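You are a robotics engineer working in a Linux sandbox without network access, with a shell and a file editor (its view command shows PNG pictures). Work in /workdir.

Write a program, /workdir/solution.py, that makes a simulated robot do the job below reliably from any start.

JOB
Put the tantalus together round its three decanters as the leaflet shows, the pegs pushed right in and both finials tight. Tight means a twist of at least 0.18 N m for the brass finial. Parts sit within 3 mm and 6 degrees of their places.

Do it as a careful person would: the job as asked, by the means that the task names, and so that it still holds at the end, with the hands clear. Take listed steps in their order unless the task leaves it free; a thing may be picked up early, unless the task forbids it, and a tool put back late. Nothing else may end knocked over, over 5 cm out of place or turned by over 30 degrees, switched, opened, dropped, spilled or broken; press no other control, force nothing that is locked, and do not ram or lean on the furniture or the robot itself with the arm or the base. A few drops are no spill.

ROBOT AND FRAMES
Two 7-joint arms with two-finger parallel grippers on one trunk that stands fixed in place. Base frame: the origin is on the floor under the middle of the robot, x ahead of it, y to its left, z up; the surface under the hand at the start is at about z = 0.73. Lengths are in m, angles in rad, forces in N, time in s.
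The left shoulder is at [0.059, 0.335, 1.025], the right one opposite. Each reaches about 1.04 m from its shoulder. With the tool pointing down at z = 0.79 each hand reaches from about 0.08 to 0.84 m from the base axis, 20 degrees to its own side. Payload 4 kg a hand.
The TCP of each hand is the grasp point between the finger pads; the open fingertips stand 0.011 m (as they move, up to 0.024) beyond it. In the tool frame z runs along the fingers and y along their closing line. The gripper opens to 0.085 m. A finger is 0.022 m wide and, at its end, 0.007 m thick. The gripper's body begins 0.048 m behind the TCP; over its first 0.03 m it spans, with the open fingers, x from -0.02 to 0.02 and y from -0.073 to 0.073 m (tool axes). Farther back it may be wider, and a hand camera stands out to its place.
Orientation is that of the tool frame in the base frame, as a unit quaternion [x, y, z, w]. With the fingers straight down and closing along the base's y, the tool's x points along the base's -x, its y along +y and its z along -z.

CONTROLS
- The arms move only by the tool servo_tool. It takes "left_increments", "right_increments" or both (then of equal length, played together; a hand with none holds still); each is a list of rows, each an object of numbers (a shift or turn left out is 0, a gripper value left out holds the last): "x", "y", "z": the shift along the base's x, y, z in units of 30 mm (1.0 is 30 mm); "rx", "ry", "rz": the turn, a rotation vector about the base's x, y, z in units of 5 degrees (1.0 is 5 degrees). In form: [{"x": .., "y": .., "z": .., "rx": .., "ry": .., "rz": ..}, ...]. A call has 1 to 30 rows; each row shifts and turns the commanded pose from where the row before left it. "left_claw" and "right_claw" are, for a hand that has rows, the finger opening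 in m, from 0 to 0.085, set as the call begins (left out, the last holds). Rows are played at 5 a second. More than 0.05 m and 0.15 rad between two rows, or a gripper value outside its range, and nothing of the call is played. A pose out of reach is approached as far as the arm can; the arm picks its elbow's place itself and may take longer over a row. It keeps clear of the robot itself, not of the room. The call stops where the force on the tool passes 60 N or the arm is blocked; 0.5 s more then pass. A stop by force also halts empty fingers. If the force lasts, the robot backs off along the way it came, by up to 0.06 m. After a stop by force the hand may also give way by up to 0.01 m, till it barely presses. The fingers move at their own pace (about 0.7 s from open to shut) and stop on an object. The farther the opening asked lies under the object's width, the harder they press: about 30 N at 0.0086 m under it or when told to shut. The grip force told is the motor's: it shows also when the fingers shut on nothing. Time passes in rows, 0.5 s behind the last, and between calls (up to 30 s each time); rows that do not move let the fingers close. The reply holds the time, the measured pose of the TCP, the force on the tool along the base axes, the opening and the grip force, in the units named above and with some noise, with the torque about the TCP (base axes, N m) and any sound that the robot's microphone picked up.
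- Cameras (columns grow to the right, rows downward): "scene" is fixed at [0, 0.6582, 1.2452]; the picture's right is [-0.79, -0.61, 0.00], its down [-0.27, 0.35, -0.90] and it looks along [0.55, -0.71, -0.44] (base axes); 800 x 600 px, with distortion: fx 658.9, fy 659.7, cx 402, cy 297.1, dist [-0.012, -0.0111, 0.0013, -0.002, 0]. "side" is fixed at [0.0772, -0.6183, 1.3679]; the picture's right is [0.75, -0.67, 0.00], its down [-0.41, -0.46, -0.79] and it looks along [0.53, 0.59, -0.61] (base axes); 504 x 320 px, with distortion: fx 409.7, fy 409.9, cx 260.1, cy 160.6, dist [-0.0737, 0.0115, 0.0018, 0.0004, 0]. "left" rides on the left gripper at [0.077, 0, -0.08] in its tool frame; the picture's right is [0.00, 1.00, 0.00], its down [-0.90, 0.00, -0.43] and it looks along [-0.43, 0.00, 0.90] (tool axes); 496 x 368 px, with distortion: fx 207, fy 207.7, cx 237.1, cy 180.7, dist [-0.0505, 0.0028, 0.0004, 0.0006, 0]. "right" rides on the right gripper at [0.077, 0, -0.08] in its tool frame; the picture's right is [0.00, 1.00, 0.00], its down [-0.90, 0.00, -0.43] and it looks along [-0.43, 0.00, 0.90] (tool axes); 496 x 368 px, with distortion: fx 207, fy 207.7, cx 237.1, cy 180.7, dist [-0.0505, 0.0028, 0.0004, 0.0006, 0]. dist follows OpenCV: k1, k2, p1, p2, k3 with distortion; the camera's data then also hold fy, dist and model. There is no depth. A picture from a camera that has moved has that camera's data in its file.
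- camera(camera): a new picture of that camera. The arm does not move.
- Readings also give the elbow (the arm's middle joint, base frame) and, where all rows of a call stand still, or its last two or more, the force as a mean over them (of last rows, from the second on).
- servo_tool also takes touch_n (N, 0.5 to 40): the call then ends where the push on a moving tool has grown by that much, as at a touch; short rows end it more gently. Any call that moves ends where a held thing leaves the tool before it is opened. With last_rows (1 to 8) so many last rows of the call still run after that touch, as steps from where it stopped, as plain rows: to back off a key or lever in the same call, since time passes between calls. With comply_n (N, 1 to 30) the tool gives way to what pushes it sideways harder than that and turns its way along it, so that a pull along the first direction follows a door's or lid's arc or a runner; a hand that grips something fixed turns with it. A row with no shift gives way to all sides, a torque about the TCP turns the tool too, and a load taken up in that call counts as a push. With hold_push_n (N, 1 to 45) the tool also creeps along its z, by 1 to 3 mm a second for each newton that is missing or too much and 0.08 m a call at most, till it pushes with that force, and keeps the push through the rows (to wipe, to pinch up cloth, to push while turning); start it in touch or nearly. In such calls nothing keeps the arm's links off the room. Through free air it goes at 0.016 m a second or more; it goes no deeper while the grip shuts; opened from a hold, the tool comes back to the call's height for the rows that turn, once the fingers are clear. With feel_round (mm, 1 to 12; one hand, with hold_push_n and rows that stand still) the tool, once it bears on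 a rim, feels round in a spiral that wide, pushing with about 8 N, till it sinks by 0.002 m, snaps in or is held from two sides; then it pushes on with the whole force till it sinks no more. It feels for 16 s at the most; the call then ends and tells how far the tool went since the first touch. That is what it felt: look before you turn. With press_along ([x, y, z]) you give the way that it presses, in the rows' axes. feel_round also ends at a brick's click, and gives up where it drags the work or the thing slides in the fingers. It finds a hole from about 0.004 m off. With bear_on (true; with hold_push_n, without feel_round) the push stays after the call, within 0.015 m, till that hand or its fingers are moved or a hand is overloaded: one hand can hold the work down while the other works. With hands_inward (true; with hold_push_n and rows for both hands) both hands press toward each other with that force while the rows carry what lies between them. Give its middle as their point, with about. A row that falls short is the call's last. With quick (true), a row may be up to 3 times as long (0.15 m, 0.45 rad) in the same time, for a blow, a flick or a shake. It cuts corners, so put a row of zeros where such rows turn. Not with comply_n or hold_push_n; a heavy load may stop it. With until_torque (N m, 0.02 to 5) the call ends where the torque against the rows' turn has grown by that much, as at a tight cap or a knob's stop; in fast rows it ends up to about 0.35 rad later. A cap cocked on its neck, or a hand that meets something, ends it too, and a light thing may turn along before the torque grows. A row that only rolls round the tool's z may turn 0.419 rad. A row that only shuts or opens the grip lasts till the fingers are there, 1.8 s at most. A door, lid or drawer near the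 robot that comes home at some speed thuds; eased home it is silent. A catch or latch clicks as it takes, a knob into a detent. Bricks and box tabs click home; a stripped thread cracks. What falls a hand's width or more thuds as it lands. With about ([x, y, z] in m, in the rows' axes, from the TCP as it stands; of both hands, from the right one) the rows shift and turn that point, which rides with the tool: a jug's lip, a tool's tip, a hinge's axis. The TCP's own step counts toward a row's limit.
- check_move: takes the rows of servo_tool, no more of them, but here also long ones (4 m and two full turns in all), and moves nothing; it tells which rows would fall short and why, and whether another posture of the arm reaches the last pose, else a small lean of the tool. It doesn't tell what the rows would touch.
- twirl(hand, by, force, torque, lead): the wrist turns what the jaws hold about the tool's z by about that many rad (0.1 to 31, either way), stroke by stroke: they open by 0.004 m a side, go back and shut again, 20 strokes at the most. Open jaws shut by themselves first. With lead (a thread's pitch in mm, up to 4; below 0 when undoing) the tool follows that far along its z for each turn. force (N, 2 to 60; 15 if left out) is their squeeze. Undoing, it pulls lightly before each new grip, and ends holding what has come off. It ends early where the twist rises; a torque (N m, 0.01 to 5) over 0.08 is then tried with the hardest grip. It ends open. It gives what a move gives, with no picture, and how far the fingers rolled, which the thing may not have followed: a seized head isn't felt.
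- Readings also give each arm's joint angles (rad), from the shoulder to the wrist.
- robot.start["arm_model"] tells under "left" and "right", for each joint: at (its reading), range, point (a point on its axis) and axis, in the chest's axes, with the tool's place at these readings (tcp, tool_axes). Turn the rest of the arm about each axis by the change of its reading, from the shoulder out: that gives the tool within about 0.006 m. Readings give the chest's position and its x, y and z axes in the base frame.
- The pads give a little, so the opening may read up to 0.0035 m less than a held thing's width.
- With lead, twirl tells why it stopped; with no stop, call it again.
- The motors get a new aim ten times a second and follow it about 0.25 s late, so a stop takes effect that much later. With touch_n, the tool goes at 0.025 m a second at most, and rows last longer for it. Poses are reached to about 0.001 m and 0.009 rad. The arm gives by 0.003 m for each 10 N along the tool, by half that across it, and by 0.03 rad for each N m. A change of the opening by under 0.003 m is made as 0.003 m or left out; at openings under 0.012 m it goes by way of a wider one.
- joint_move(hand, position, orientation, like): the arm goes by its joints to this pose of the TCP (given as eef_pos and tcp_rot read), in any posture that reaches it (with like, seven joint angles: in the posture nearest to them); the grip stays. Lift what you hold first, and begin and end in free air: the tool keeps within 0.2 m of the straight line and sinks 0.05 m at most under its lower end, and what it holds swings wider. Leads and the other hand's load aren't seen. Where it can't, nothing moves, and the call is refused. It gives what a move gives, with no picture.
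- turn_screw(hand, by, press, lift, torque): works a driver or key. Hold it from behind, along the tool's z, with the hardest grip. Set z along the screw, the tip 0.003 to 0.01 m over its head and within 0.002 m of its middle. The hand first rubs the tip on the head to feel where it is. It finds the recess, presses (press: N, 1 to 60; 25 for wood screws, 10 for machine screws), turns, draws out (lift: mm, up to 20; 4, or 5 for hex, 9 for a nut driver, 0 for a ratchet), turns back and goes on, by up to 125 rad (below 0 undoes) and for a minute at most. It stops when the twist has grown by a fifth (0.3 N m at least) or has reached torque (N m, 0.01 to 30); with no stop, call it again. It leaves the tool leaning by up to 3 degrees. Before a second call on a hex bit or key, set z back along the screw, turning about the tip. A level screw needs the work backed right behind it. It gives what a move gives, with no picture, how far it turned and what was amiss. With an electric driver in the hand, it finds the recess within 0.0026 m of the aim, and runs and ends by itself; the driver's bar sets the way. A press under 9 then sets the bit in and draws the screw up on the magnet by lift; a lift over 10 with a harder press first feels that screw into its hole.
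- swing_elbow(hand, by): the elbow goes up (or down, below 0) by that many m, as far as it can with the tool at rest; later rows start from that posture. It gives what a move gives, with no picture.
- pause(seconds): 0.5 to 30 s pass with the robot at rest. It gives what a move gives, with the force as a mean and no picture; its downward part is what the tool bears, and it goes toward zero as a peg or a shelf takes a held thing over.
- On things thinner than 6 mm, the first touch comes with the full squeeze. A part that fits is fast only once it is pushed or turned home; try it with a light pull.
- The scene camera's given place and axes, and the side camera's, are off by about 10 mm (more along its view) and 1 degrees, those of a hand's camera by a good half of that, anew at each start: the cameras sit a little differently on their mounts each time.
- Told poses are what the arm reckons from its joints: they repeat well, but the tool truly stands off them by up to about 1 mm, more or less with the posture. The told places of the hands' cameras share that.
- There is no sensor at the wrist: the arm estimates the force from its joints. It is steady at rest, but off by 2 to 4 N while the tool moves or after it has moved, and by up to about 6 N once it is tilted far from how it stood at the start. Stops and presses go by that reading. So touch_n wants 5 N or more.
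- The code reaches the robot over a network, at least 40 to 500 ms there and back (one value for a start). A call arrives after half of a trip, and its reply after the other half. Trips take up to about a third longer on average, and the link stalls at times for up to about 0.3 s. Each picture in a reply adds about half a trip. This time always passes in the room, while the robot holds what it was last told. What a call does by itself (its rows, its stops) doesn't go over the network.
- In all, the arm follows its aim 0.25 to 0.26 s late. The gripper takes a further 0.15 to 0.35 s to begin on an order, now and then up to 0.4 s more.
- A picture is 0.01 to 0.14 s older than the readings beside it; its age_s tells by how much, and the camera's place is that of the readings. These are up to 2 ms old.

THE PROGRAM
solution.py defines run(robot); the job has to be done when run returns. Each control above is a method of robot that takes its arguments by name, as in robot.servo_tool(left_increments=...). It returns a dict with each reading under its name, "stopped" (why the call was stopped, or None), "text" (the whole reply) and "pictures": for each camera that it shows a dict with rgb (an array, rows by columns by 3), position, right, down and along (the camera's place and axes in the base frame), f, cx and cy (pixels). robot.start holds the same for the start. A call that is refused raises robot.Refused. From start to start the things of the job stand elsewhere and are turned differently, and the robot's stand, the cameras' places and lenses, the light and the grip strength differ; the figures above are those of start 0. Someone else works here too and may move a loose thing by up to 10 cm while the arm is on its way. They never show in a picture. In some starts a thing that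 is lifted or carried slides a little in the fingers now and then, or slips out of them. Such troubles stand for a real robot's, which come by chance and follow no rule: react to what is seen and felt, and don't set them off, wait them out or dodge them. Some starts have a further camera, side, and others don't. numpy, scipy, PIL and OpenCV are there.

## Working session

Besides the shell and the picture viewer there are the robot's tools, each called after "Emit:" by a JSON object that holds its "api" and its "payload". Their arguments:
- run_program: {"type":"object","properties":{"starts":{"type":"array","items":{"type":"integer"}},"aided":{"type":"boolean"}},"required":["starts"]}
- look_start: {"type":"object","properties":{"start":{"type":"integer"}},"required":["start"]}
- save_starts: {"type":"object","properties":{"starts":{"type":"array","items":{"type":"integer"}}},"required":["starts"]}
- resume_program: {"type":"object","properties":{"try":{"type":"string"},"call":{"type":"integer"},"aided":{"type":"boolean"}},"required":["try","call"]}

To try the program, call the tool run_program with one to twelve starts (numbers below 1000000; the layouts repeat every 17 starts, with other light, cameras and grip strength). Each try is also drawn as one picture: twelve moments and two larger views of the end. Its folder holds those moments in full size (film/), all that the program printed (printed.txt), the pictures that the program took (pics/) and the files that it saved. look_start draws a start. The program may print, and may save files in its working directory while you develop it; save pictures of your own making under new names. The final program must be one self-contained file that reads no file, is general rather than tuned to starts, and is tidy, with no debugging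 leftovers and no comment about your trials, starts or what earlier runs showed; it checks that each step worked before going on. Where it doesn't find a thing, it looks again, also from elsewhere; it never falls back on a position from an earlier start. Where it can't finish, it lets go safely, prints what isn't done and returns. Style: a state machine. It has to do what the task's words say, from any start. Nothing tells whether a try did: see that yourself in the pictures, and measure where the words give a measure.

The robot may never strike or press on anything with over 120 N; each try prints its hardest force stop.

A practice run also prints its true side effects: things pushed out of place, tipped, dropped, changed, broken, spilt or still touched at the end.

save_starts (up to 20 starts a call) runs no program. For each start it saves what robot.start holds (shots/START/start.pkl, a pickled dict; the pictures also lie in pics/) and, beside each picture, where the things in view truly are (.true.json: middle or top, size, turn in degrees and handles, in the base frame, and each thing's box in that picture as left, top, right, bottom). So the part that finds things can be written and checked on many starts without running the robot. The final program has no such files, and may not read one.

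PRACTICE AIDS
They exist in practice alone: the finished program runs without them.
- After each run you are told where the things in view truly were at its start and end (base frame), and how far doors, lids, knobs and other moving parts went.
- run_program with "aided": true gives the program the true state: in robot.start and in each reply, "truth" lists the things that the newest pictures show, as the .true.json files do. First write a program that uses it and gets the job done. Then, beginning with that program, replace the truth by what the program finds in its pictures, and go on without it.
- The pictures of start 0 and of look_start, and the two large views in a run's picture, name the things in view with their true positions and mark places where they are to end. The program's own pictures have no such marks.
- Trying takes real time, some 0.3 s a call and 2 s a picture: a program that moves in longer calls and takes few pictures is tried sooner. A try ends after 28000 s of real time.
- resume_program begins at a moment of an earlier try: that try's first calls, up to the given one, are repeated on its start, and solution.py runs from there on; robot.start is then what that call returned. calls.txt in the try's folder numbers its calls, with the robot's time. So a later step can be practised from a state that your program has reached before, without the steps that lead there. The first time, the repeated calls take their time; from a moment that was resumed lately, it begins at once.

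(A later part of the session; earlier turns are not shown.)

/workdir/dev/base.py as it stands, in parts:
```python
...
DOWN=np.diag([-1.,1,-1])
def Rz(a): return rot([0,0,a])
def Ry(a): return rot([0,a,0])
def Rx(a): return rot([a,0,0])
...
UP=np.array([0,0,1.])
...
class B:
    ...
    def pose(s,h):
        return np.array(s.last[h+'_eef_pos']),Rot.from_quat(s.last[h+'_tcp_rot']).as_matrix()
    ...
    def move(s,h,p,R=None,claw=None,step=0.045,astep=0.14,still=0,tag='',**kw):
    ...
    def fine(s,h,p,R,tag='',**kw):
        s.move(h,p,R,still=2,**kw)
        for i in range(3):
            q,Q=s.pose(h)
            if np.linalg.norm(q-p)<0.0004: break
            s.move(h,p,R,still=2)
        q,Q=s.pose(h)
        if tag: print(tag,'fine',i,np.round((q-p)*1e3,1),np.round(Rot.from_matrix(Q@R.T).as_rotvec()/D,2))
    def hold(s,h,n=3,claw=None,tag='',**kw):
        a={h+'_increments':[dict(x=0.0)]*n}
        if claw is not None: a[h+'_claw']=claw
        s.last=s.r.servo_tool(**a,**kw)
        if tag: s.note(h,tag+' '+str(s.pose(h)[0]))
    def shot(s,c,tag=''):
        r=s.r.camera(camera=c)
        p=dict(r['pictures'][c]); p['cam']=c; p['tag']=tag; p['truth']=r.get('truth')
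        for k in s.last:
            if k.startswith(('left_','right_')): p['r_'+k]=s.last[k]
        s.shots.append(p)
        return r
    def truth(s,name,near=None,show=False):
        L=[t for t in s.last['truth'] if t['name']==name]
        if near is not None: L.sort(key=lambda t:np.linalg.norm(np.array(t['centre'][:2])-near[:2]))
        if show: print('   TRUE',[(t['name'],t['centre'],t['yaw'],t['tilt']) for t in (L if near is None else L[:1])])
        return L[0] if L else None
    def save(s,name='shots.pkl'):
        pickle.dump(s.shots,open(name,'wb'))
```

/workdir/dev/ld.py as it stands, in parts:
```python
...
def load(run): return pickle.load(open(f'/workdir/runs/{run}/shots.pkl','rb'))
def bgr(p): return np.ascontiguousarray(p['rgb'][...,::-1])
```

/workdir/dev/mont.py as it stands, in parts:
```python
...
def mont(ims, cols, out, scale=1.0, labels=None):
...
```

```bash
cd /workdir && cat dev/geo.py dev/x6.py dev/ld.py dev/mont.py
```

```text
"""offline measuring tools"""
import numpy as np, cv2, copy
from scipy.spatial.transform import Rotation as Rot
from scipy.optimize import least_squares
D=np.pi/180; GAM=[2.2]
def rot(v): return Rot.from_rotvec(v).as_matrix()
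def Rz(a): return rot([0,0,a])
def Ry(a): return rot([0,a,0])
def Rx(a): return rot([a,0,0])
class V:
    def __init__(s,p):
        s.pic=p; s.rgb=(((p['rgb']/255.)**GAM[0])*255).astype(np.float32)
        s.R0=Rot.from_matrix(np.c_[p['right'],p['down'],p['along']]).as_matrix(); s.p0=np.array(p['position'])
        s.f=np.array([p['f'],p['fy']]); s.c=np.array([p['cx'],p['cy']]); s.k=p['dist']
        s.set(np.zeros(6))
    def set(s,m,extra=None):
        s.R=s.R0@rot(m[3:]); s.p=s.p0+s.R0@m[:3]
        if extra is not None:
            s.p=s.p+extra[:3]; s.R=rot(extra[3:])@s.R
    def proj(s,P):
        q=(np.asarray(P)-s.p)@s.R; z=np.maximum(q[...,2],1e-3)
        x,y=q[...,0]/z,q[...,1]/z; r=np.minimum(x*x+y*y,4)
        k1,k2,p1,p2,k3=s.k; g=1+r*(k1+r*(k2+r*k3))
        return np.stack([x*g+2*p1*x*y+p2*(r+2*x*x),y*g+p1*(r+2*y*y)+2*p2*x*y],-1)*s.f+s.c
    def ray(s,uv):
        K=np.array([[s.f[0],0,s.c[0]],[0,s.f[1],s.c[1]],[0,0,1]])
        xy=cv2.undistortPointsIter(np.asarray(uv,float).reshape(-1,1,2),K,np.array(s.k,float),None,None,(3,30,1e-9)).reshape(-1,2)
        return np.c_[xy,np.ones(len(xy))]@s.R.T
    def onplane(s,uv,z):
        d=s.ray(uv); return s.p+d*((z-s.p[2])/d[:,2])[:,None]
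    def ortho(s,o,ex,ey,nx,ny,res):
        u,v=np.meshgrid(np.arange(nx)-nx/2,np.arange(ny)-ny/2)
        P=np.array(o)+u[...,None]*res*np.array(ex)+v[...,None]*res*np.array(ey)
        uv=s.proj(P).astype(np.float32)
        return cv2.remap(s.pic['rgb'],uv[...,0],uv[...,1],cv2.INTER_CUBIC)[...,::-1].copy()
def line(a,b,n,A,B):
    a,b=np.array(a,float),np.array(b,float); t=(np.arange(n)+.5)/n
    T=(b-a)/np.linalg.norm(b-a)
    return np.c_[a+t[:,None]*(b-a),np.tile(np.r_[T,A,B],(n,1))]
def rect(c,ex,ey,hx,hy,nx,ny,hole=False,flat=False):
    c,ex,ey=map(lambda v:np.array(v,float),(c,ex,ey)); n=np.cross(ex,ey); o=[]; s=-1 if hole else 1
    for g in (1,-1):
        o.append(line(c+g*hy*ey-hx*ex*.85,c+g*hy*ey+hx*ex*.85,nx,n,n if flat else s*g*ey))
        o.append(line(c+g*hx*ex-hy*ey*.85,c+g*hx*ex+hy*ey*.85,ny,n,n if flat else s*g*ex))
    return np.vstack(o)
def circle(c,r,n,hole=True):
    a=np.arange(n)*2*np.pi/n; e=np.c_[np.cos(a),np.sin(a),0*a]
    return np.c_[np.array(c)+r*e,np.c_[-e[:,1],e[:,0],0*a],np.tile([0,0,1],(n,1)),-e if hole else e]
def box(c,h,n):
    o=[];I=np.eye(3)
    for i in range(3):
        j,k=(i+1)%3,(i+2)%3
        for a in (1,-1):
            for b in (1,-1):
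                m=np.array(c)+a*h[j]*I[j]+b*h[k]*I[k]
                o.append(line(m-h[i]*I[i]*.92,m+h[i]*I[i]*.92,n[i],a*I[j],b*I[k]))
    return np.vstack(o)
def place(E,R,p):
    return np.c_[E[:,:3]@R.T+p,E[:,3:6]@R.T,E[:,6:9]@R.T,E[:,9:12]@R.T]
def fingermask(uv):
    u,v=uv[:,0],uv[:,1]
    return (v>225)&(u>150-(v-225)*1.6-25)&(u<172)|(v>225)&(u>308)&(u<345+(v-225)*1.6+15)|(v>335)
def search(v,E,rng,silo=False,fm=True,minresp=4):
    P=E[:,:3]; d=v.p-P; d/=np.linalg.norm(d,axis=1)[:,None]
    a=(d*E[:,6:9]).sum(1); b=(d*E[:,9:12]).sum(1)
    uv=v.proj(P); t=v.proj(P+1e-4*E[:,3:6])-uv; tl=np.linalg.norm(t,axis=1); t/=tl[:,None]+1e-12
    n=np.c_[-t[:,1],t[:,0]]
    H,W=v.rgb.shape[:2]
    ok=(np.maximum(a,b)>0.15)&(np.minimum(abs(a),abs(b))>0.08)&(uv[:,0]>5)&(uv[:,0]<W-5)&(uv[:,1]>5)&(uv[:,1]<H-5)&((P-v.p)@v.R[:,2]>0.02)
    if silo: ok&=a*b<0
    if fm: ok&=~fingermask(uv)
    idx=np.where(ok)[0]
    if not len(idx): return idx,np.zeros((0,2)),np.zeros((0,2)),np.zeros(0)
    s=np.arange(-rng-1.5,rng+1.51,0.25)
    prof=0
    for o in (-1,0,1):
        g=(uv[idx,None]+o*t[idx,None]+s[None,:,None]*n[idx,None]).astype(np.float32)
        prof=prof+cv2.remap(v.rgb,g[...,0],g[...,1],cv2.INTER_CUBIC,borderMode=cv2.BORDER_REPLICATE)/3
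    gr=np.linalg.norm(prof[:,8:]-prof[:,:-8],axis=2); ss=s[4:-4]
    lev=np.maximum(prof.mean((1,2)),0.3)/255
    gr=gr*(lev**(1/GAM[0]-1)/GAM[0])[:,None]
    k=np.argmax(gr[:,2:-2]*np.exp(-0.5*(ss[2:-2]/rng)**2),1)+2; r=np.arange(len(idx))
    y0,y1,y2=gr[r,k-2],gr[r,k],gr[r,k+2]
    off=ss[k]+0.5*np.clip(0.5*(y0-y2)/np.minimum(y0-2*y1+y2,-1e-6),-1,1)
    good=(y1>minresp)&(y1>=y0)&(y1>=y2)
    return idx[good],(uv[idx]+off[:,None]*n[idx])[good],n[idx][good],np.minimum(y1[good]/25,1)
def fit(views,x0,free,model,setcam,rngs=(12,8,5,3,2,2,1.5),prior=None,**kw):
    """x0: dict name->float; model(x,view)->E; setcam(x,k,view)"""
    x=dict(x0)
    for rng in rngs:
        M=[]
        for k,v in enumerate(views):
            setcam(x,k,v); M.append(search(v,model(x,v),rng,**kw))
        def res(z):
            y=dict(x); y.update(zip(free,z)); o=[]
            for k,v in enumerate(views):
                setcam(y,k,v); i,q,n,w=M[k]
                o.append(((v.proj(model(y,v)[i,:3])-q)*n).sum(1)*w)
            return np.concatenate(o)
        z=np.array([x[f] for f in free])
        for it in range(3):
            r=res(z); J=np.stack([(res(z+1e-6*e)-r)/1e-6 for e in np.eye(len(z))],1)
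            w=1/(1+(r/(0.15*rng+0.1))**2)
            H=J.T@(J*w[:,None])+np.eye(len(z))*1e2; z=z-np.linalg.solve(H,J.T@(w*r))
        x.update(zip(free,z))
    r=res(z); sd=np.sqrt(np.diag(np.linalg.inv(H)))*0.3
    print('n',len(r),'mad px',round(np.median(abs(r))*1.48,3),'inl',round((abs(r)<0.7).mean(),2))
    return x,dict(zip(free,sd)),M
def draw(v,E,sc=2,col=(0,255,255),im=None,M=None):
    if im is None: im=cv2.resize(np.ascontiguousarray(v.pic['rgb'][...,::-1]),None,fx=sc,fy=sc,interpolation=cv2.INTER_CUBIC)
    if E.shape[1]>3:
        d=v.p-E[:,:3]; ok=np.maximum((d*E[:,6:9]).sum(1),(d*E[:,9:12]).sum(1))>0; E=E[ok]
    for u in (v.proj(E[:,:3])+.5)*sc-.5:
        if abs(u).max()<1e4: cv2.circle(im,(int(round(u[0]*8)),int(round(u[1]*8))),6,col,-1,cv2.LINE_AA,3)
    return im
def lathe(prof,R,p,v,n=6,rims=()):
    """silhouette samples of a solid of revolution about R[:,2]; prof = [(z,r),...]"""
    c=R.T@(v.p-np.array(p)); o=[]; rho=np.hypot(c[0],c[1]); ph=np.arctan2(c[1],c[0])
    for (z0,r0),(z1,r1) in zip(prof[:-1],prof[1:]):
        l=np.hypot(z1-z0,r1-r0); nr,nz=(z1-z0)/l,-(r1-r0)/l
        cs=(nr*r0-nz*(c[2]-z0))/(nr*rho+1e-12); vis=abs(cs)<0.95
        for g in (1,-1):
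            a=ph+g*np.arccos(np.clip(cs,-1,1)); e=np.array([np.cos(a),np.sin(a),0]); f=np.array([-e[1],e[0],0])
            N=nr*e+[0,0,nz]; A,B=(N+f)/1.41,(N-f)/1.41
            if not vis: A=B=-c/np.linalg.norm(c)
            A0=r0*e+[0,0,z0]; B0=r1*e+[0,0,z1]
            o.append(line(A0*.85+B0*.15,A0*.15+B0*.85,n,A,B))
    for z,r,s in rims:
        E=circle([0,0,z],r,16,hole=False); E[:,6:9]*=s; o.append(E)
    return place(np.vstack(o),R,p)
def run(robot):
    b=B(robot)
    try: go(b)
    finally: b.save()
def plinth(b):
    P=[t for t in b.last['truth'] if t['name']=='end post']; P.sort(key=lambda t:-t['centre'][1])
    t=b.truth('tantalus plinth',None,True); d=np.array(P[1]['centre'])-P[0]['centre']
    yaw=0.5*(np.arctan2(d[1],d[0])+t['yaw']*D)
    return np.r_[t['centre'][:2],0.73],Rz(yaw)
def rel(b,name,near):
    PL,RP=plinth(b); t=b.truth(name,near); print('   REL',name,np.round(RP.T@(t['centre']-PL)*1e3,1),t['yaw'],t['tilt'])
def go(b):
    h='right'; pt,Rt=b.pose(h); e=Rz(-2.5*D)[:,0]
    b.move(h,pt+e*0.008,Rt,touch_n=8,step=0.002,still=2,tag='home'); rel(b,'brass peg',pt)
    b.hold(h,4,claw=0.03); b.move(h,b.pose(h)[0]-e*0.03,Rt); b.move(h,b.pose(h)[0]+UP*0.25,Rt)
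    p,R=b.pose('left'); b.move('left',p+UP*0.25,R); b.move('left',[0.4,0.35,1.03],DOWN); rel(b,'brass peg',pt)
    # bar aside
    R=Rz(-90*D)@DOWN; c=np.array(b.truth('locking bar',None,True)['centre']); g=np.r_[c[:2],0.788]
    b.move(h,[0.5,-0.1,1.0],R,claw=0.04); b.move(h,np.r_[c[:2],0.99],R); b.move(h,g+UP*0.06,R); b.shot(h,'bar'); b.fine(h,g,R); b.hold(h,5,claw=0.0,tag='bar shut'); b.shot(h,'bar')
    b.move(h,g+UP*0.23,R,tag='bar up'); b.truth('locking bar',None,True); b.shot(h,'bar')
    t=np.array([0.60,-0.43,0.788]); b.move(h,t+UP*0.23,R); b.move(h,t+UP*0.008,R); b.move(h,t-UP*0.003,R,touch_n=6,step=0.003,tag='down'); b.hold(h,4,claw=0.04); b.move(h,t+UP*0.22,R)
    # shift the plinth
    PL,RP=plinth(b); Y=RP@Rz(90*D); R=Y@DOWN; g=PL+RP@[0.036,0,0.034+0.012]
    b.move(h,g+UP*0.22,R,claw=0.035); b.move(h,g+UP*0.04,R); b.shot(h,'web'); b.fine(h,g,R); b.hold(h,5,claw=0.0,tag='web shut')
    b.move(h,g+[0.01,-0.07,0],DOWN,step=0.01,astep=0.02,tag='drag'); b.hold(h,4,claw=0.035); g=b.pose(h)[0]; b.move(h,g+UP*0.22,DOWN); PL,RP=plinth(b); b.shot(h,'web')
    # left peg: left pushes, right is the backstop
    Y=RP@Rz(90*D); e=Y[:,0]
    R=Y@Rx(35*D)@Rz(-180*D)@DOWN; g=PL+RP@[-0.122,0.0475+0.012,0.017]-R[:,2]*0.012
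    b.move(h,[0.6,-0.1,1.0],Rz(-100*D)@DOWN,claw=0.0); b.move(h,g+e*0.02+UP*0.22,R); b.move(h,g+e*0.02,R); b.fine(h,g,R,tag='stop'); b.shot('scene')
    h='left'; near=[0.385,0.018]; R=Ry(-20*D)@DOWN
    for dz in (0.2,0.06):
        t=b.truth('brass peg',np.array(near),True); c=np.array(t['centre'])+[0,0,0.0003]
        end=c-[0.044,0,0]; g=end-R[:,2]*0.0115
        b.move(h,g+UP*dz,R,claw=0.03); b.shot(h,'pre')
    b.fine(h,g,R,tag='grasp'); b.hold(h,5,claw=0.0,tag='shut'); b.shot(h,'shut')
    g,R=b.pose(h); prel=R.T@(end+[0.088,0,0]-g)
    b.move(h,g+UP*0.09,R); Rt=Y@R
    hole=PL+RP@[-0.128,-0.0475,0.020]; pt=hole-Rt@prel
    b.move(h,pt-e*0.006+UP*0.09,Rt); b.move(h,pt-e*0.006,Rt,touch_n=10,step=0.01);  b.fine(h,pt-e*0.006,Rt,tag='at'); b.shot(h,'at'); rel(b,'brass peg',hole); b.hold(h,3,tag='free')
    for d in (0.01,0.03,0.05,0.068,0.074,0.08):
        b.move(h,pt+e*d,Rt,touch_n=15,step=0.003,still=3,tag=f'in{d}'); print('   R',b.last['right_force'],end=''); rel(b,'brass peg',hole)
        if b.last['stopped']: break
    b.shot(h,'in'); b.shot('scene')
    b.hold(h,4,claw=0.03); b.move(h,b.pose(h)[0]-e*0.03,Rt); b.move(h,b.pose(h)[0]+UP*0.2,Rt); rel(b,'brass peg',hole)
    h='right'; p,R=b.pose(h); b.move(h,p+e*0.02,R); b.move(h,p+e*0.02+UP*0.22,R); b.move(h,[0.6,-0.2,1.0],Rz(-100*D)@DOWN); b.move(h,[0.45,-0.35,1.0],DOWN); rel(b,'brass peg',hole)
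import pickle,cv2,numpy as np,sys
sys.path.insert(0,'/workdir/dev')
from mont import mont
def load(run): return pickle.load(open(f'/workdir/runs/{run}/shots.pkl','rb'))
def bgr(p): return np.ascontiguousarray(p['rgb'][...,::-1])
import sys, cv2, numpy as np
def mont(ims, cols, out, scale=1.0, labels=None):
    ims=[cv2.resize(i,None,fx=scale,fy=scale,interpolation=cv2.INTER_AREA if scale<1 else cv2.INTER_CUBIC) if scale!=1 else i.copy() for i in ims]
    h=max(i.shape[0] for i in ims); w=max(i.shape[1] for i in ims)
    rows=(len(ims)+cols-1)//cols
    M=np.zeros((rows*h,cols*w,3),np.uint8)
    for k,i in enumerate(ims):
        if i.ndim==2: i=cv2.cvtColor(i,cv2.COLOR_GRAY2BGR)
        if labels: cv2.putText(i,str(labels[k]),(4,16),cv2.FONT_HERSHEY_SIMPLEX,0.5,(0,255,255),1)
        M[(k//cols)*h:(k//cols)*h+i.shape[0],(k%cols)*w:(k%cols)*w+i.shape[1]]=i
    cv2.imwrite(out,M)
if __name__=='__main__':
    out,cols,scale=sys.argv[1],int(sys.argv[2]),float(sys.argv[3])
    fs=sys.argv[4:]
    mont([cv2.imread(f) for f in fs],cols,out,scale,[f[-28:] for f in fs])
```

View /workdir/start0/pics/000_scene.png

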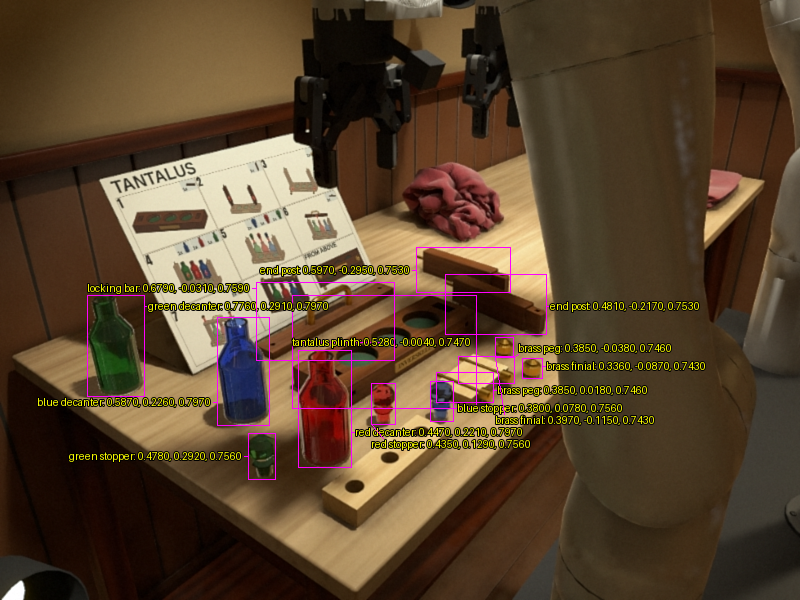

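```bash
cd /workdir && python3 -c "
import sys; sys.path.insert(0,'dev')
from ld import *
S=load('007_start0')
for i,s in enumerate(S): print(i,s['cam'],s['tag'])
sc=[bgr(s) for s in S if s['cam']=='scene']
mont(sc,2,'view/a.png')
"; cat runs/007_start0/calls.txt | tail -70; cat runs/007_start0/printed.txt
```

```text
0 right bar
1 right bar
2 right bar
3 right web
4 right web
5 scene 
6 left pre
7 left pre
8 left shut
9 left at
10 left in
11 scene 
154 196.0 s servo_tool
155 198.0 s servo_tool
156 199.8 s servo_tool
157 200.6 s servo_tool
158 203.4 s servo_tool
159 206.0 s servo_tool
160 209.1 s servo_tool
161 212.9 s servo_tool
162 216.5 s servo_tool
163 218.1 s servo_tool
164 218.1 s camera
165 219.6 s servo_tool
166 220.8 s servo_tool
167 221.9 s servo_tool
168 223.1 s servo_tool
169 225.5 s servo_tool
170 225.6 s camera
171 227.6 s servo_tool
172 227.7 s camera
173 230.8 s servo_tool
174 232.4 s servo_tool
175 233.8 s servo_tool
176 236.4 s servo_tool
177 238.7 s servo_tool
178 242.6 s servo_tool
179 244.2 s servo_tool
180 244.2 s camera
181 246.2 s servo_tool
182 248.4 s servo_tool
183 250.6 s servo_tool
184 252.4 s servo_tool
185 254.7 s servo_tool
186 254.8 s camera
187 258.8 s servo_tool
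188 261.8 s servo_tool
189 263.3 s servo_tool
190 264.5 s servo_tool
191 265.7 s servo_tool
192 266.9 s servo_tool
193 268.1 s servo_tool
194 268.2 s camera
195 270.6 s servo_tool
196 270.6 s camera
197 272.1 s servo_tool
198 272.1 s camera
199 273.6 s servo_tool
200 274.8 s servo_tool
201 276.0 s servo_tool
202 277.2 s servo_tool
203 279.1 s servo_tool
204 279.2 s camera
205 280.2 s servo_tool
206 281.2 s servo_tool
207 285.5 s servo_tool
208 286.7 s servo_tool
209 287.9 s servo_tool
210 289.1 s servo_tool
211 289.9 s servo_tool
212 290.0 s camera
213 291.2 s servo_tool
214 292.6 s servo_tool
215 292.7 s camera
216 292.8 s camera
217 294.9 s servo_tool
218 295.7 s servo_tool
219 297.2 s servo_tool
220 298.0 s servo_tool
221 300.4 s servo_tool
222 303.9 s servo_tool
223 307.1 s servo_tool
home err [-1.8 -0.9  0.3] [-0.24  0.14  0.08] r t 198.0 F [-14.2, -12.4, 1.3] M [0.13, 0.39, 0.1] w 0.0151 29.5  
   TRUE [('tantalus plinth', [0.535, -0.006, 0.747], -91.0, 0)]
   REL brass peg [128.4 -24.1  19. ] 88.0 88
 err [3.2 2.2 2.4] [ 0.43 -0.82  0.08] r t 200.6 F [0.7, -0.7, 0.6] M [0.12, 0.07, 0.17] w 0.03 0.1  
 err [-10.5  -1.4 -22.4] [ 0.29  2.03 -0.64] l t 206.0 F [0.2, 1.3, 1.6] M [-0.17, -0.21, -0.11] w 0.0 24.2  
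   TRUE [('tantalus plinth', [0.534, -0.006, 0.747], -90.0, 0)]
   REL brass peg [128.1 -25.5  19. ] 88.0 91
   TRUE [('locking bar', [0.679, -0.031, 0.759], -90.0, 0)]
 err [-2.9 -0.9 -0.2] [ 0.24 -0.57  0.16] r t 216.5 F [1.4, 0.2, -1.2] M [0.17, 0.25, -0.02] w 0.04 0.0  
bar shut [ 0.6795 -0.0312  0.7879] r t 225.5 F [-0.4, -0.1, -0.4] M [0.22, 0.27, -0.03] w 0.0115 30.0  
bar up err [ -1.6  -0.5 -35.3] [ 0.   -0.16 -0.  ] r t 227.6 F [0.6, 0.6, -2.5] M [0.03, 0.19, 0.11] w 0.0115 29.7  {'right hand out of reach, approached as far as the arm can': 'row 6 (row 6: joint 4 at its end (1 is at the shoulder); short by 0.035 m and 0.0 rad)'}
   TRUE [('locking bar', [0.677, -0.031, 0.954], -90.0, 1)]
down err [-0.2 -0.8  2.9] [ 0.08  0.57 -0.16] r t 233.8 F [0.0, -0.6, 3.7] M [0.22, -0.06, 0.0] w 0.0115 30.1  
 err [-0.4  0.  -3.5] [ 0.08 -0.24 -0.08] r t 238.7 F [1.0, -0.3, -0.6] M [0.15, 0.12, 0.08] w 0.0396 0.0  
   TRUE [('tantalus plinth', [0.534, -0.006, 0.747], -90.0, 0)]
web shut [ 0.5337 -0.0419  0.7763] r t 248.4 F [-0.7, -2.5, -0.8] M [0.19, 0.27, 0.0] w 0.0115 29.9  
drag err [1.1 1.1 0. ] [ 0.11  0.   -0.11] r t 250.6 F [1.3, 2.8, 0.2] M [0.15, 0.09, 0.18] w 0.0115 29.3  
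   TRUE [('tantalus plinth', [0.545, -0.075, 0.747], -90.0, 0)]
stop fine 2 [-0.2 -1.  -1.1] [-0.31 -0.26 -0.21]
   TRUE [('brass peg', [0.385, 0.018, 0.746], 90.0, 90)]
   TRUE [('brass peg', [0.385, 0.018, 0.746], 90.0, 90)]
grasp fine 2 [ 0.  -0.4 -0.5] [-0.42 -0.04  0.39]
shut [0.3372 0.0175 0.7567] l t 279.1 F [0.7, -0.5, 0.3] M [0.08, 0.05, 0.0] w 0.0151 29.5  
 err [-0.   1.3  8.4] [0.7  0.   0.12] l t 285.5 F [-0.6, 1.7, 3.9] M [0.11, -0.02, -0.13] w 0.0151 29.7 stopped in row 10 (left hand): the force on the tool changed by as muc 
 err [1.6 1.2 7.6] [ 0.42 -0.25 -0.28] l t 286.7 F [2.2, 6.7, 17.9] M [0.55, 0.12, 0.02] w 0.0151 29.5  
 err [1.8 1.3 7.3] [ 0.25 -0.13  0.04] l t 287.9 F [2.0, 12.0, 36.5] M [0.6, 0.33, -0.11] w 0.0151 30.3  
 err [1.8 1.4 7.2] [-0.38 -0.13  0.28] l t 289.1 F [2.2, 15.6, 51.6] M [0.64, 0.5, -0.15] w 0.0151 29.7  
 err [1.6 1.7 7.4] [-0.26 -0.47  0.3 ] l t 289.9 F [0.1, 0.0, 1.2] M [0.08, -0.1, -0.09] w 0.0151 29.8 stopped in row 2 (left hand): the force on the tool passed its limit a {'stops so far': '1, the hardest at 72 N'}
at fine 2 [1.6 1.7 7.4] [-0.26 -0.47  0.3 ]
   TRUE [('tantalus plinth', [0.543, -0.075, 0.747], -90.0, 0)]
   REL brass peg [-130.4  -92.5   28. ] 91.0 90
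free [0.402  0.0545 0.7678] l t 291.2 F [-1.0, 0.9, 0.2] M [0.14, -0.23, -0.06] w 0.0151 29.1  {'stops so far': '1, the hardest at 72 N'}
in0.01 err [-13.    1.7   7.6] [ 0.   -0.36  0.11] l t 292.6 F [-0.3, -0.2, 2.1] M [0.21, -0.03, -0.03] w 0.0151 29.8 stopped in row 4 (left hand): the force on the tool changed by as much {'stops so far': '1, the hardest at 72 N'}
   R [-1.3, 2.1, 0.1]   TRUE [('tantalus plinth', [0.543, -0.075, 0.747], -90.0, 0)]
   REL brass peg [-130.2  -91.7   28. ] 91.0 90
   TRUE [('tantalus plinth', [0.543, -0.075, 0.747], -90.0, 0)]
   REL brass peg [-131.4  -92.5    6. ] 89.0 86
   TRUE [('tantalus plinth', [0.543, -0.075, 0.747], -90.0, 0)]
   REL brass peg [-131.4  -92.5    6. ] 89.0 86
```

View /workdir/view/a.png

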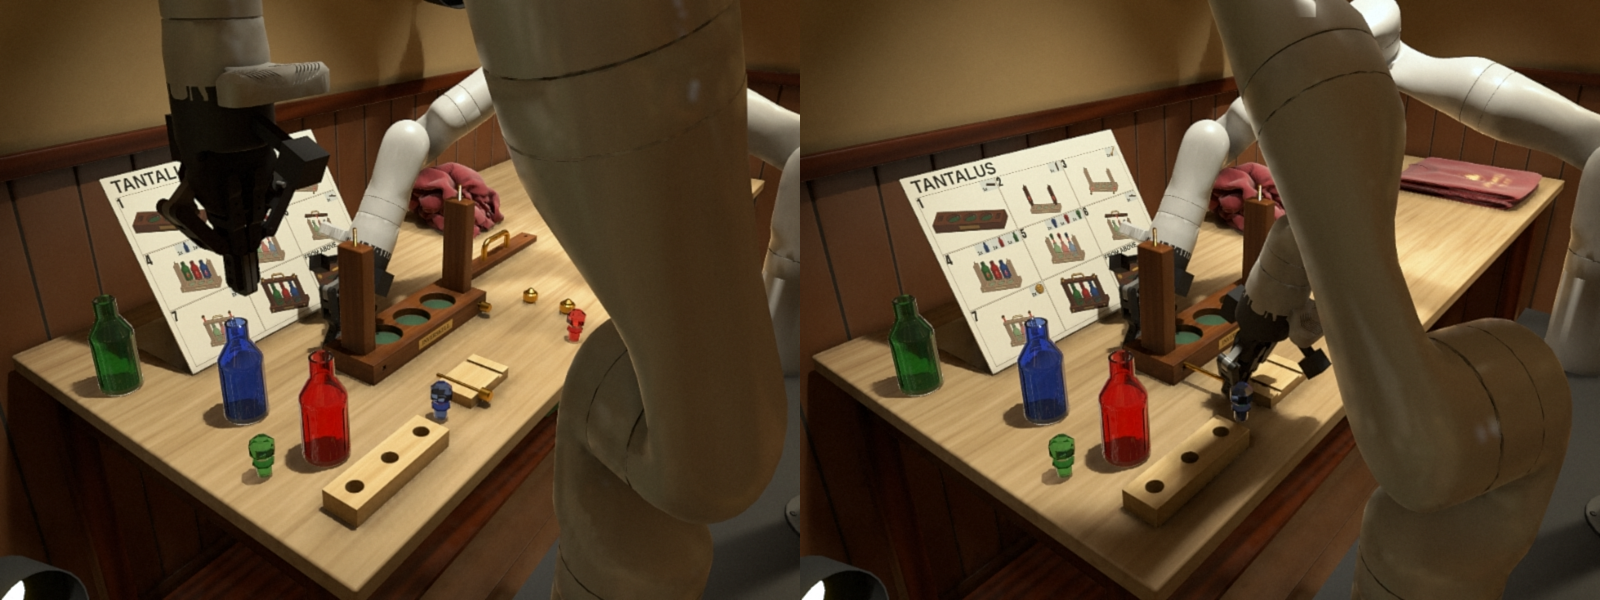

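```bash
cd /workdir
python3 - <<'E'
import re
s=open('dev/base.py').read()
s=s.replace("""            if np.linalg.norm(q-p)<0.0004: break
""","""            if np.linalg.norm(q-p)<0.0004 or np.linalg.norm(q-p)>0.003 or np.linalg.norm(s.last[h+'_force'])>6: break
""")
open('dev/base.py','w').write(s)
E
cat > dev/x7.py <<'E'
def run(robot):
    b=B(robot)
    try: go(b)
    finally: b.save()
def plinth(b):
    P=[t for t in b.last['truth'] if t['name']=='end post']; P.sort(key=lambda t:-t['centre'][1])
    t=b.truth('tantalus plinth',None,False); d=np.array(P[1]['centre'])-P[0]['centre']
    yaw=0.5*(np.arctan2(d[1],d[0])+t['yaw']*D)
    return np.r_[t['centre'][:2],0.73],Rz(yaw)
def rel(b,name,near):
    PL,RP=plinth(b); t=b.truth(name,near); print('   REL',name,np.round(RP.T@(t['centre']-PL)*1e3,1),t['yaw'],t['tilt'],PL[:2])
def go(b):
    h='left'; c=np.array(b.truth('blue stopper',None,True)['centre']); g=np.r_[c[:2],0.775]; R=Rz(90*D)@DOWN
    b.move(h,g+UP*0.22,R,claw=0.05); b.move(h,g,R); b.hold(h,5,claw=0.0); b.move(h,g+UP*0.2,R)
    t=np.array([0.52,0.15,0.775]); b.move(h,t+UP*0.2,R); b.move(h,t+UP*0.006,R); b.move(h,t-UP*0.003,R,touch_n=6,step=0.003); b.hold(h,4,claw=0.045); b.move(h,t+UP*0.24,R); b.move(h,[0.4,0.2,1.0],DOWN)
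    h='right'; PL,RP=plinth(b)
    Y=RP@Rz(90*D); e=Y[:,0]
    R=Y@Rx(35*D)@Rz(-180*D)@DOWN; g=PL+RP@[-0.122,0.0475+0.012,0.017]-R[:,2]*0.012
    b.move(h,[0.6,-0.1,1.0],Rz(-100*D)@DOWN,claw=0.0); b.move(h,g+e*0.02+UP*0.22,R); b.move(h,g+e*0.02,R); b.fine(h,g,R,tag='stop'); b.shot(h,'stop')
    h='left'; near=[0.385,0.018]; R=Ry(-20*D)@DOWN
    for dz in (0.2,0.06):
        t=b.truth('brass peg',np.array(near)); c=np.array(t['centre'])+[0,0,0.0003]
        end=c-[0.044,0,0]; g=end-R[:,2]*0.0115
        b.move(h,g+UP*dz,R,claw=0.03); b.shot(h,'pre')
    b.fine(h,g,R,tag='grasp'); b.hold(h,5,claw=0.0); b.shot(h,'shut')
    g,R=b.pose(h); prel=R.T@(end+[0.088,0,0]-g)
    b.move(h,g+UP*0.09,R); Rt=Y@R
    hole=PL+RP@[-0.128,-0.0475,0.020]; pt=hole-Rt@prel
    b.move(h,pt-e*0.006+UP*0.09,Rt); b.shot(h,'above'); b.move(h,pt-e*0.006,Rt,touch_n=10,step=0.01)
    if b.last['stopped']: return
    b.fine(h,pt-e*0.006,Rt,tag='at'); b.shot(h,'at'); rel(b,'brass peg',hole)
    for d in (0.01,0.03,0.05,0.068,0.074,0.078):
        b.move(h,pt+e*d,Rt,touch_n=15,step=0.003,still=3,tag=f'in{d}'); print('   R',b.last['right_force'],end=''); rel(b,'brass peg',hole); b.shot(h,'in')
        if b.last['stopped']: break
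    b.shot('scene')
E
cat dev/base.py dev/x7.py > solution.py
```

```text
(no output)
```

Emit:
{"api": "resume_program", "payload": {"try": "runs/007_start0", "call": 185, "aided": true}}

```text
start 0: the program ran to its end; ended at 306 s after 32 calls; force stops 1, the hardest at 78 N; side effects: tan peg is still touched; picture: runs/008_start0/film.png
truly, at the start (base frame, m): tantalus plinth middle [0.528, -0.004, 0.747], turned -93.0 degrees; green decanter middle [0.776, 0.291, 0.797], turned 141.0 degrees; green stopper middle [0.478, 0.292, 0.756], turned -23.0 degrees; red decanter middle [0.447, 0.221, 0.797], turned 5.0 degrees; red stopper middle [0.435, 0.129, 0.756], turned 125.0 degrees; blue decanter middle [0.587, 0.226, 0.797], turned 90.0 degrees; blue stopper middle [0.38, 0.078, 0.756], turned 15.0 degrees; locking bar middle [0.679, -0.031, 0.759], turned -90.0 degrees; end post middle [0.481, -0.217, 0.753], turned 81.0 degrees; brass peg middle [0.385, 0.018, 0.746], turned 90.0 degrees; end post middle [0.597, -0.295, 0.753], turned 86.0 degrees; brass peg middle [0.385, -0.038, 0.746], turned 90.0 degrees; brass finial middle [0.336, -0.087, 0.743], turned -168.0 degrees; brass finial middle [0.397, -0.115, 0.743], turned -85.0 degrees
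truly, at the end (base frame, m): tantalus plinth middle [0.543, -0.075, 0.747], turned -90.0 degrees; green decanter middle [0.776, 0.291, 0.797], turned 141.0 degrees; green stopper middle [0.478, 0.292, 0.756], turned -23.0 degrees; red decanter middle [0.447, 0.221, 0.797], turned 5.0 degrees; red stopper middle [0.33, -0.219, 0.756], turned 124.0 degrees; blue decanter middle [0.587, 0.226, 0.797], turned 90.0 degrees; blue stopper middle [0.336, 0.066, 0.743], turned 112.0 degrees; locking bar middle [0.598, -0.43, 0.759], turned -90.0 degrees; end post middle [0.542, 0.053, 0.842], turned 90.0 degrees; brass peg middle [0.447, 0.054, 0.757], turned 90.0 degrees; end post middle [0.544, -0.203, 0.842], turned 90.0 degrees; brass peg middle [0.519, -0.203, 0.749], turned 89.0 degrees; brass finial middle [0.38, -0.3, 0.743], turned -167.0 degrees; brass finial middle [0.45, -0.3, 0.743], turned -84.0 degrees; tantalus leaflet middle [0.816, 0.007, 0.863], turned -89.0 degrees
   TRUE [('blue stopper', [0.38, 0.078, 0.756], 15.0, 0)]
 err [  0.9   0.3 -29.1] [0.   0.   0.16] l t 263.0 F [-1.0, 1.4, -0.3] M [-0.19, -0.23, -0.07] w 0.0 24.7 stopped in row 5 (left hand): the held thing left the tool; the comman 
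 err [  7.4 -14.9  47.9] [-8.68 -3.33 -2.03] l t 266.9 F [-1.0, -1.1, 1.6] M [0.15, -0.22, -0.12] w 0.0 24.4 stopped in row 5 (left hand): the force on the tool passed its limit a {'stops so far': '1, the hardest at 78 N'}
 err [  9.7 -10.9  59.1] [-6.41 -3.49 -1.54] l t 267.9 F [-1.1, 0.7, 1.6] M [-0.3, -0.23, -0.09] w 0.0 24.4 stopped in row 2 (left hand): the force on the tool changed by as much {'stops so far': '1, the hardest at 78 N'}
stop fine 2 [-0.1  0.4  0.1] [ 0.06 -0.25  0.04]
grasp fine 2 [-0.2  0.2  0.2] [-0.09 -0.04 -0.13]
 err [-0.5  1.1  7. ] [ 0.13 -0.   -0.09] l t 305.8 F [-2.3, 4.1, 3.0] M [-0.21, 0.0, -0.07] w 0.0151 29.8 stopped in row 9 (left hand): the force on the tool changed by as much {'stops so far': '1, the hardest at 78 N'}
```

View /workdir/runs/008_start0/film.png

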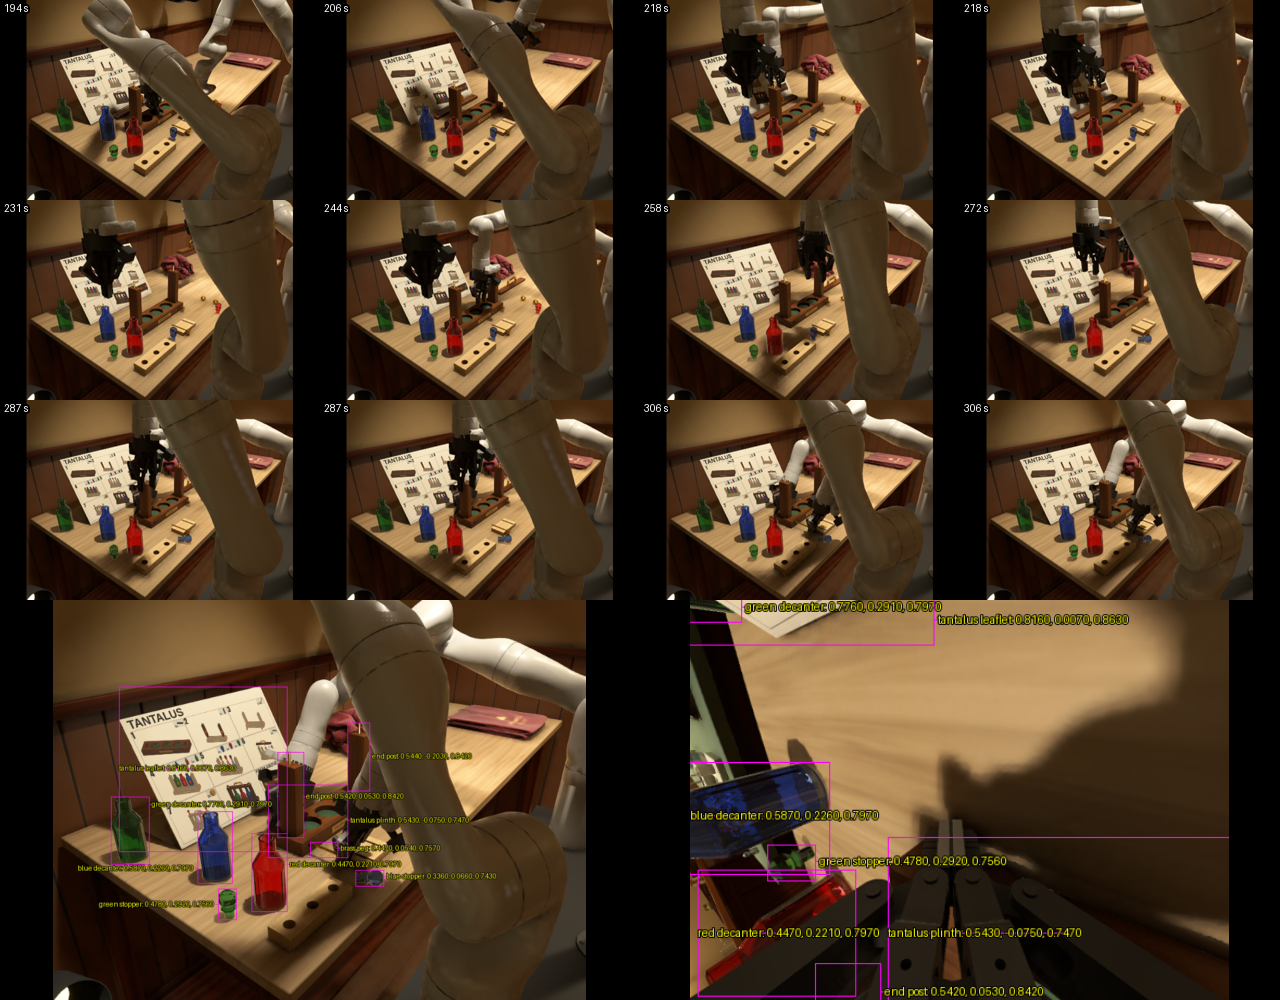

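```bash
cd /workdir && tail -34 runs/008_start0/calls.txt; ls runs/008_start0/film; python3 -c "
import sys; sys.path.insert(0,'dev')
from ld import *
S=load('008_start0')
mont([bgr(s) for s in S],3,'view/a.png',1,[s['tag'] for s in S])
"
```

```text
184 252.4 s servo_tool
185 254.7 s servo_tool
186 257.9 s servo_tool
187 259.5 s servo_tool
188 261.5 s servo_tool
189 263.0 s servo_tool
190 265.1 s servo_tool
191 266.9 s servo_tool
192 267.9 s servo_tool
193 270.1 s servo_tool
194 272.4 s servo_tool
195 275.4 s servo_tool
196 279.3 s servo_tool
197 282.3 s servo_tool
198 283.9 s servo_tool
199 285.1 s servo_tool
200 286.2 s servo_tool
201 287.4 s servo_tool
202 288.6 s servo_tool
203 288.7 s camera
204 290.3 s servo_tool
205 290.4 s camera
206 292.0 s servo_tool
207 292.1 s camera
208 293.5 s servo_tool
209 294.7 s servo_tool
210 295.9 s servo_tool
211 297.0 s servo_tool
212 299.2 s servo_tool
213 299.3 s camera
214 300.3 s servo_tool
215 301.3 s servo_tool
216 301.4 s camera
217 305.8 s servo_tool
00_194s.png
01_206s.png
02_218s.png
03_218s.png
04_231s.png
05_244s.png
06_258s.png
07_272s.png
08_287s.png
09_287s.png
10_306s.png
11_306s.png
```

View /workdir/view/a.png

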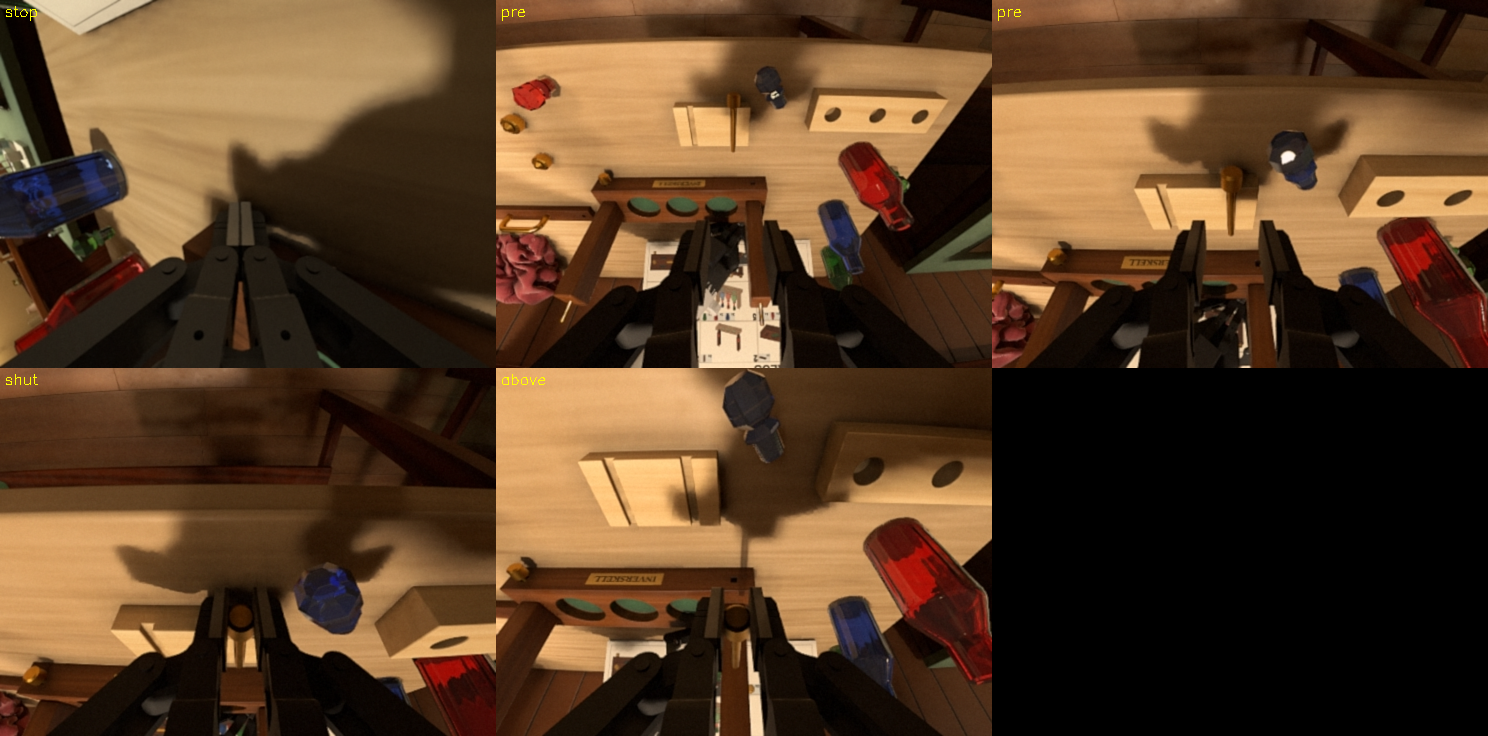

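```bash
cd /workdir
cat > dev/x8.py <<'E'
def run(robot):
    b=B(robot)
    try: go(b)
    finally: b.save()
def plinth(b):
    P=[t for t in b.last['truth'] if t['name']=='end post']; P.sort(key=lambda t:-t['centre'][1])
    t=b.truth('tantalus plinth',None,False); d=np.array(P[1]['centre'])-P[0]['centre']
    yaw=0.5*(np.arctan2(d[1],d[0])+t['yaw']*D)
    return np.r_[t['centre'][:2],0.73],Rz(yaw)
def rel(b,name,near):
    PL,RP=plinth(b); t=b.truth(name,near); print('   REL',name,np.round(RP.T@(t['centre']-PL)*1e3,1),t['yaw'],t['tilt'],PL[:2])
def go(b):
    h='right'; PL,RP=plinth(b); Y=RP@Rz(90*D); R=Y@DOWN; g=PL+RP@[0.036,0,0.034+0.012]
    b.move(h,g+UP*0.22,R,claw=0.035); b.move(h,g+UP*0.04,R); b.fine(h,g,R); b.hold(h,5,claw=0.0)
    b.move(h,g+[0.005,0.02,0],DOWN,step=0.01,astep=0.02); b.hold(h,4,claw=0.035); g=b.pose(h)[0]; b.move(h,g+UP*0.22,DOWN); PL,RP=plinth(b)
    Y=RP@Rz(90*D); e=Y[:,0]
    R=Y@Rx(35*D)@Rz(-180*D)@DOWN; g=PL+RP@[-0.122,0.0475+0.012,0.017]-R[:,2]*0.012
    b.move(h,[0.6,-0.1,1.0],Rz(-100*D)@DOWN,claw=0.0); b.move(h,g+e*0.02+UP*0.22,R); b.move(h,g+e*0.02,R); b.fine(h,g,R,tag='stop')
    h='left'; near=[0.385,0.018]; R=Ry(-20*D)@DOWN
    for dz in (0.2,0.06):
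        t=b.truth('brass peg',np.array(near)); c=np.array(t['centre'])+[0,0,0.0003]
        end=c-[0.044,0,0]; g=end-R[:,2]*0.015
        b.move(h,g+UP*dz,R,claw=0.03); b.shot(h,'pre')
    b.fine(h,g,R,tag='grasp'); b.hold(h,5,claw=0.0); b.shot(h,'shut')
    g,R=b.pose(h); prel=R.T@(end+[0.088,0,0]-g)
    b.move(h,g+UP*0.06,R); Rt=Y@R
    if b.last['stopped']: return
    hole=PL+RP@[-0.128,-0.0475,0.020]; pt=hole-Rt@prel
    b.move(h,pt-e*0.006+UP*0.06,Rt); b.shot(h,'above'); b.move(h,pt-e*0.006,Rt,touch_n=10,step=0.01)
    if b.last['stopped']: return
    b.fine(h,pt-e*0.006,Rt,tag='at'); b.shot(h,'at'); rel(b,'brass peg',hole)
    for d in (0.01,0.03,0.05,0.068,0.074,0.078):
        b.move(h,pt+e*d,Rt,touch_n=15,step=0.003,still=3,tag=f'in{d}'); print('   R',b.last['right_force'],end=''); rel(b,'brass peg',hole); b.shot(h,'in')
        if b.last['stopped']: break
    b.shot('scene')
E
cat dev/base.py dev/x8.py > solution.py
```

```text
(no output)
```

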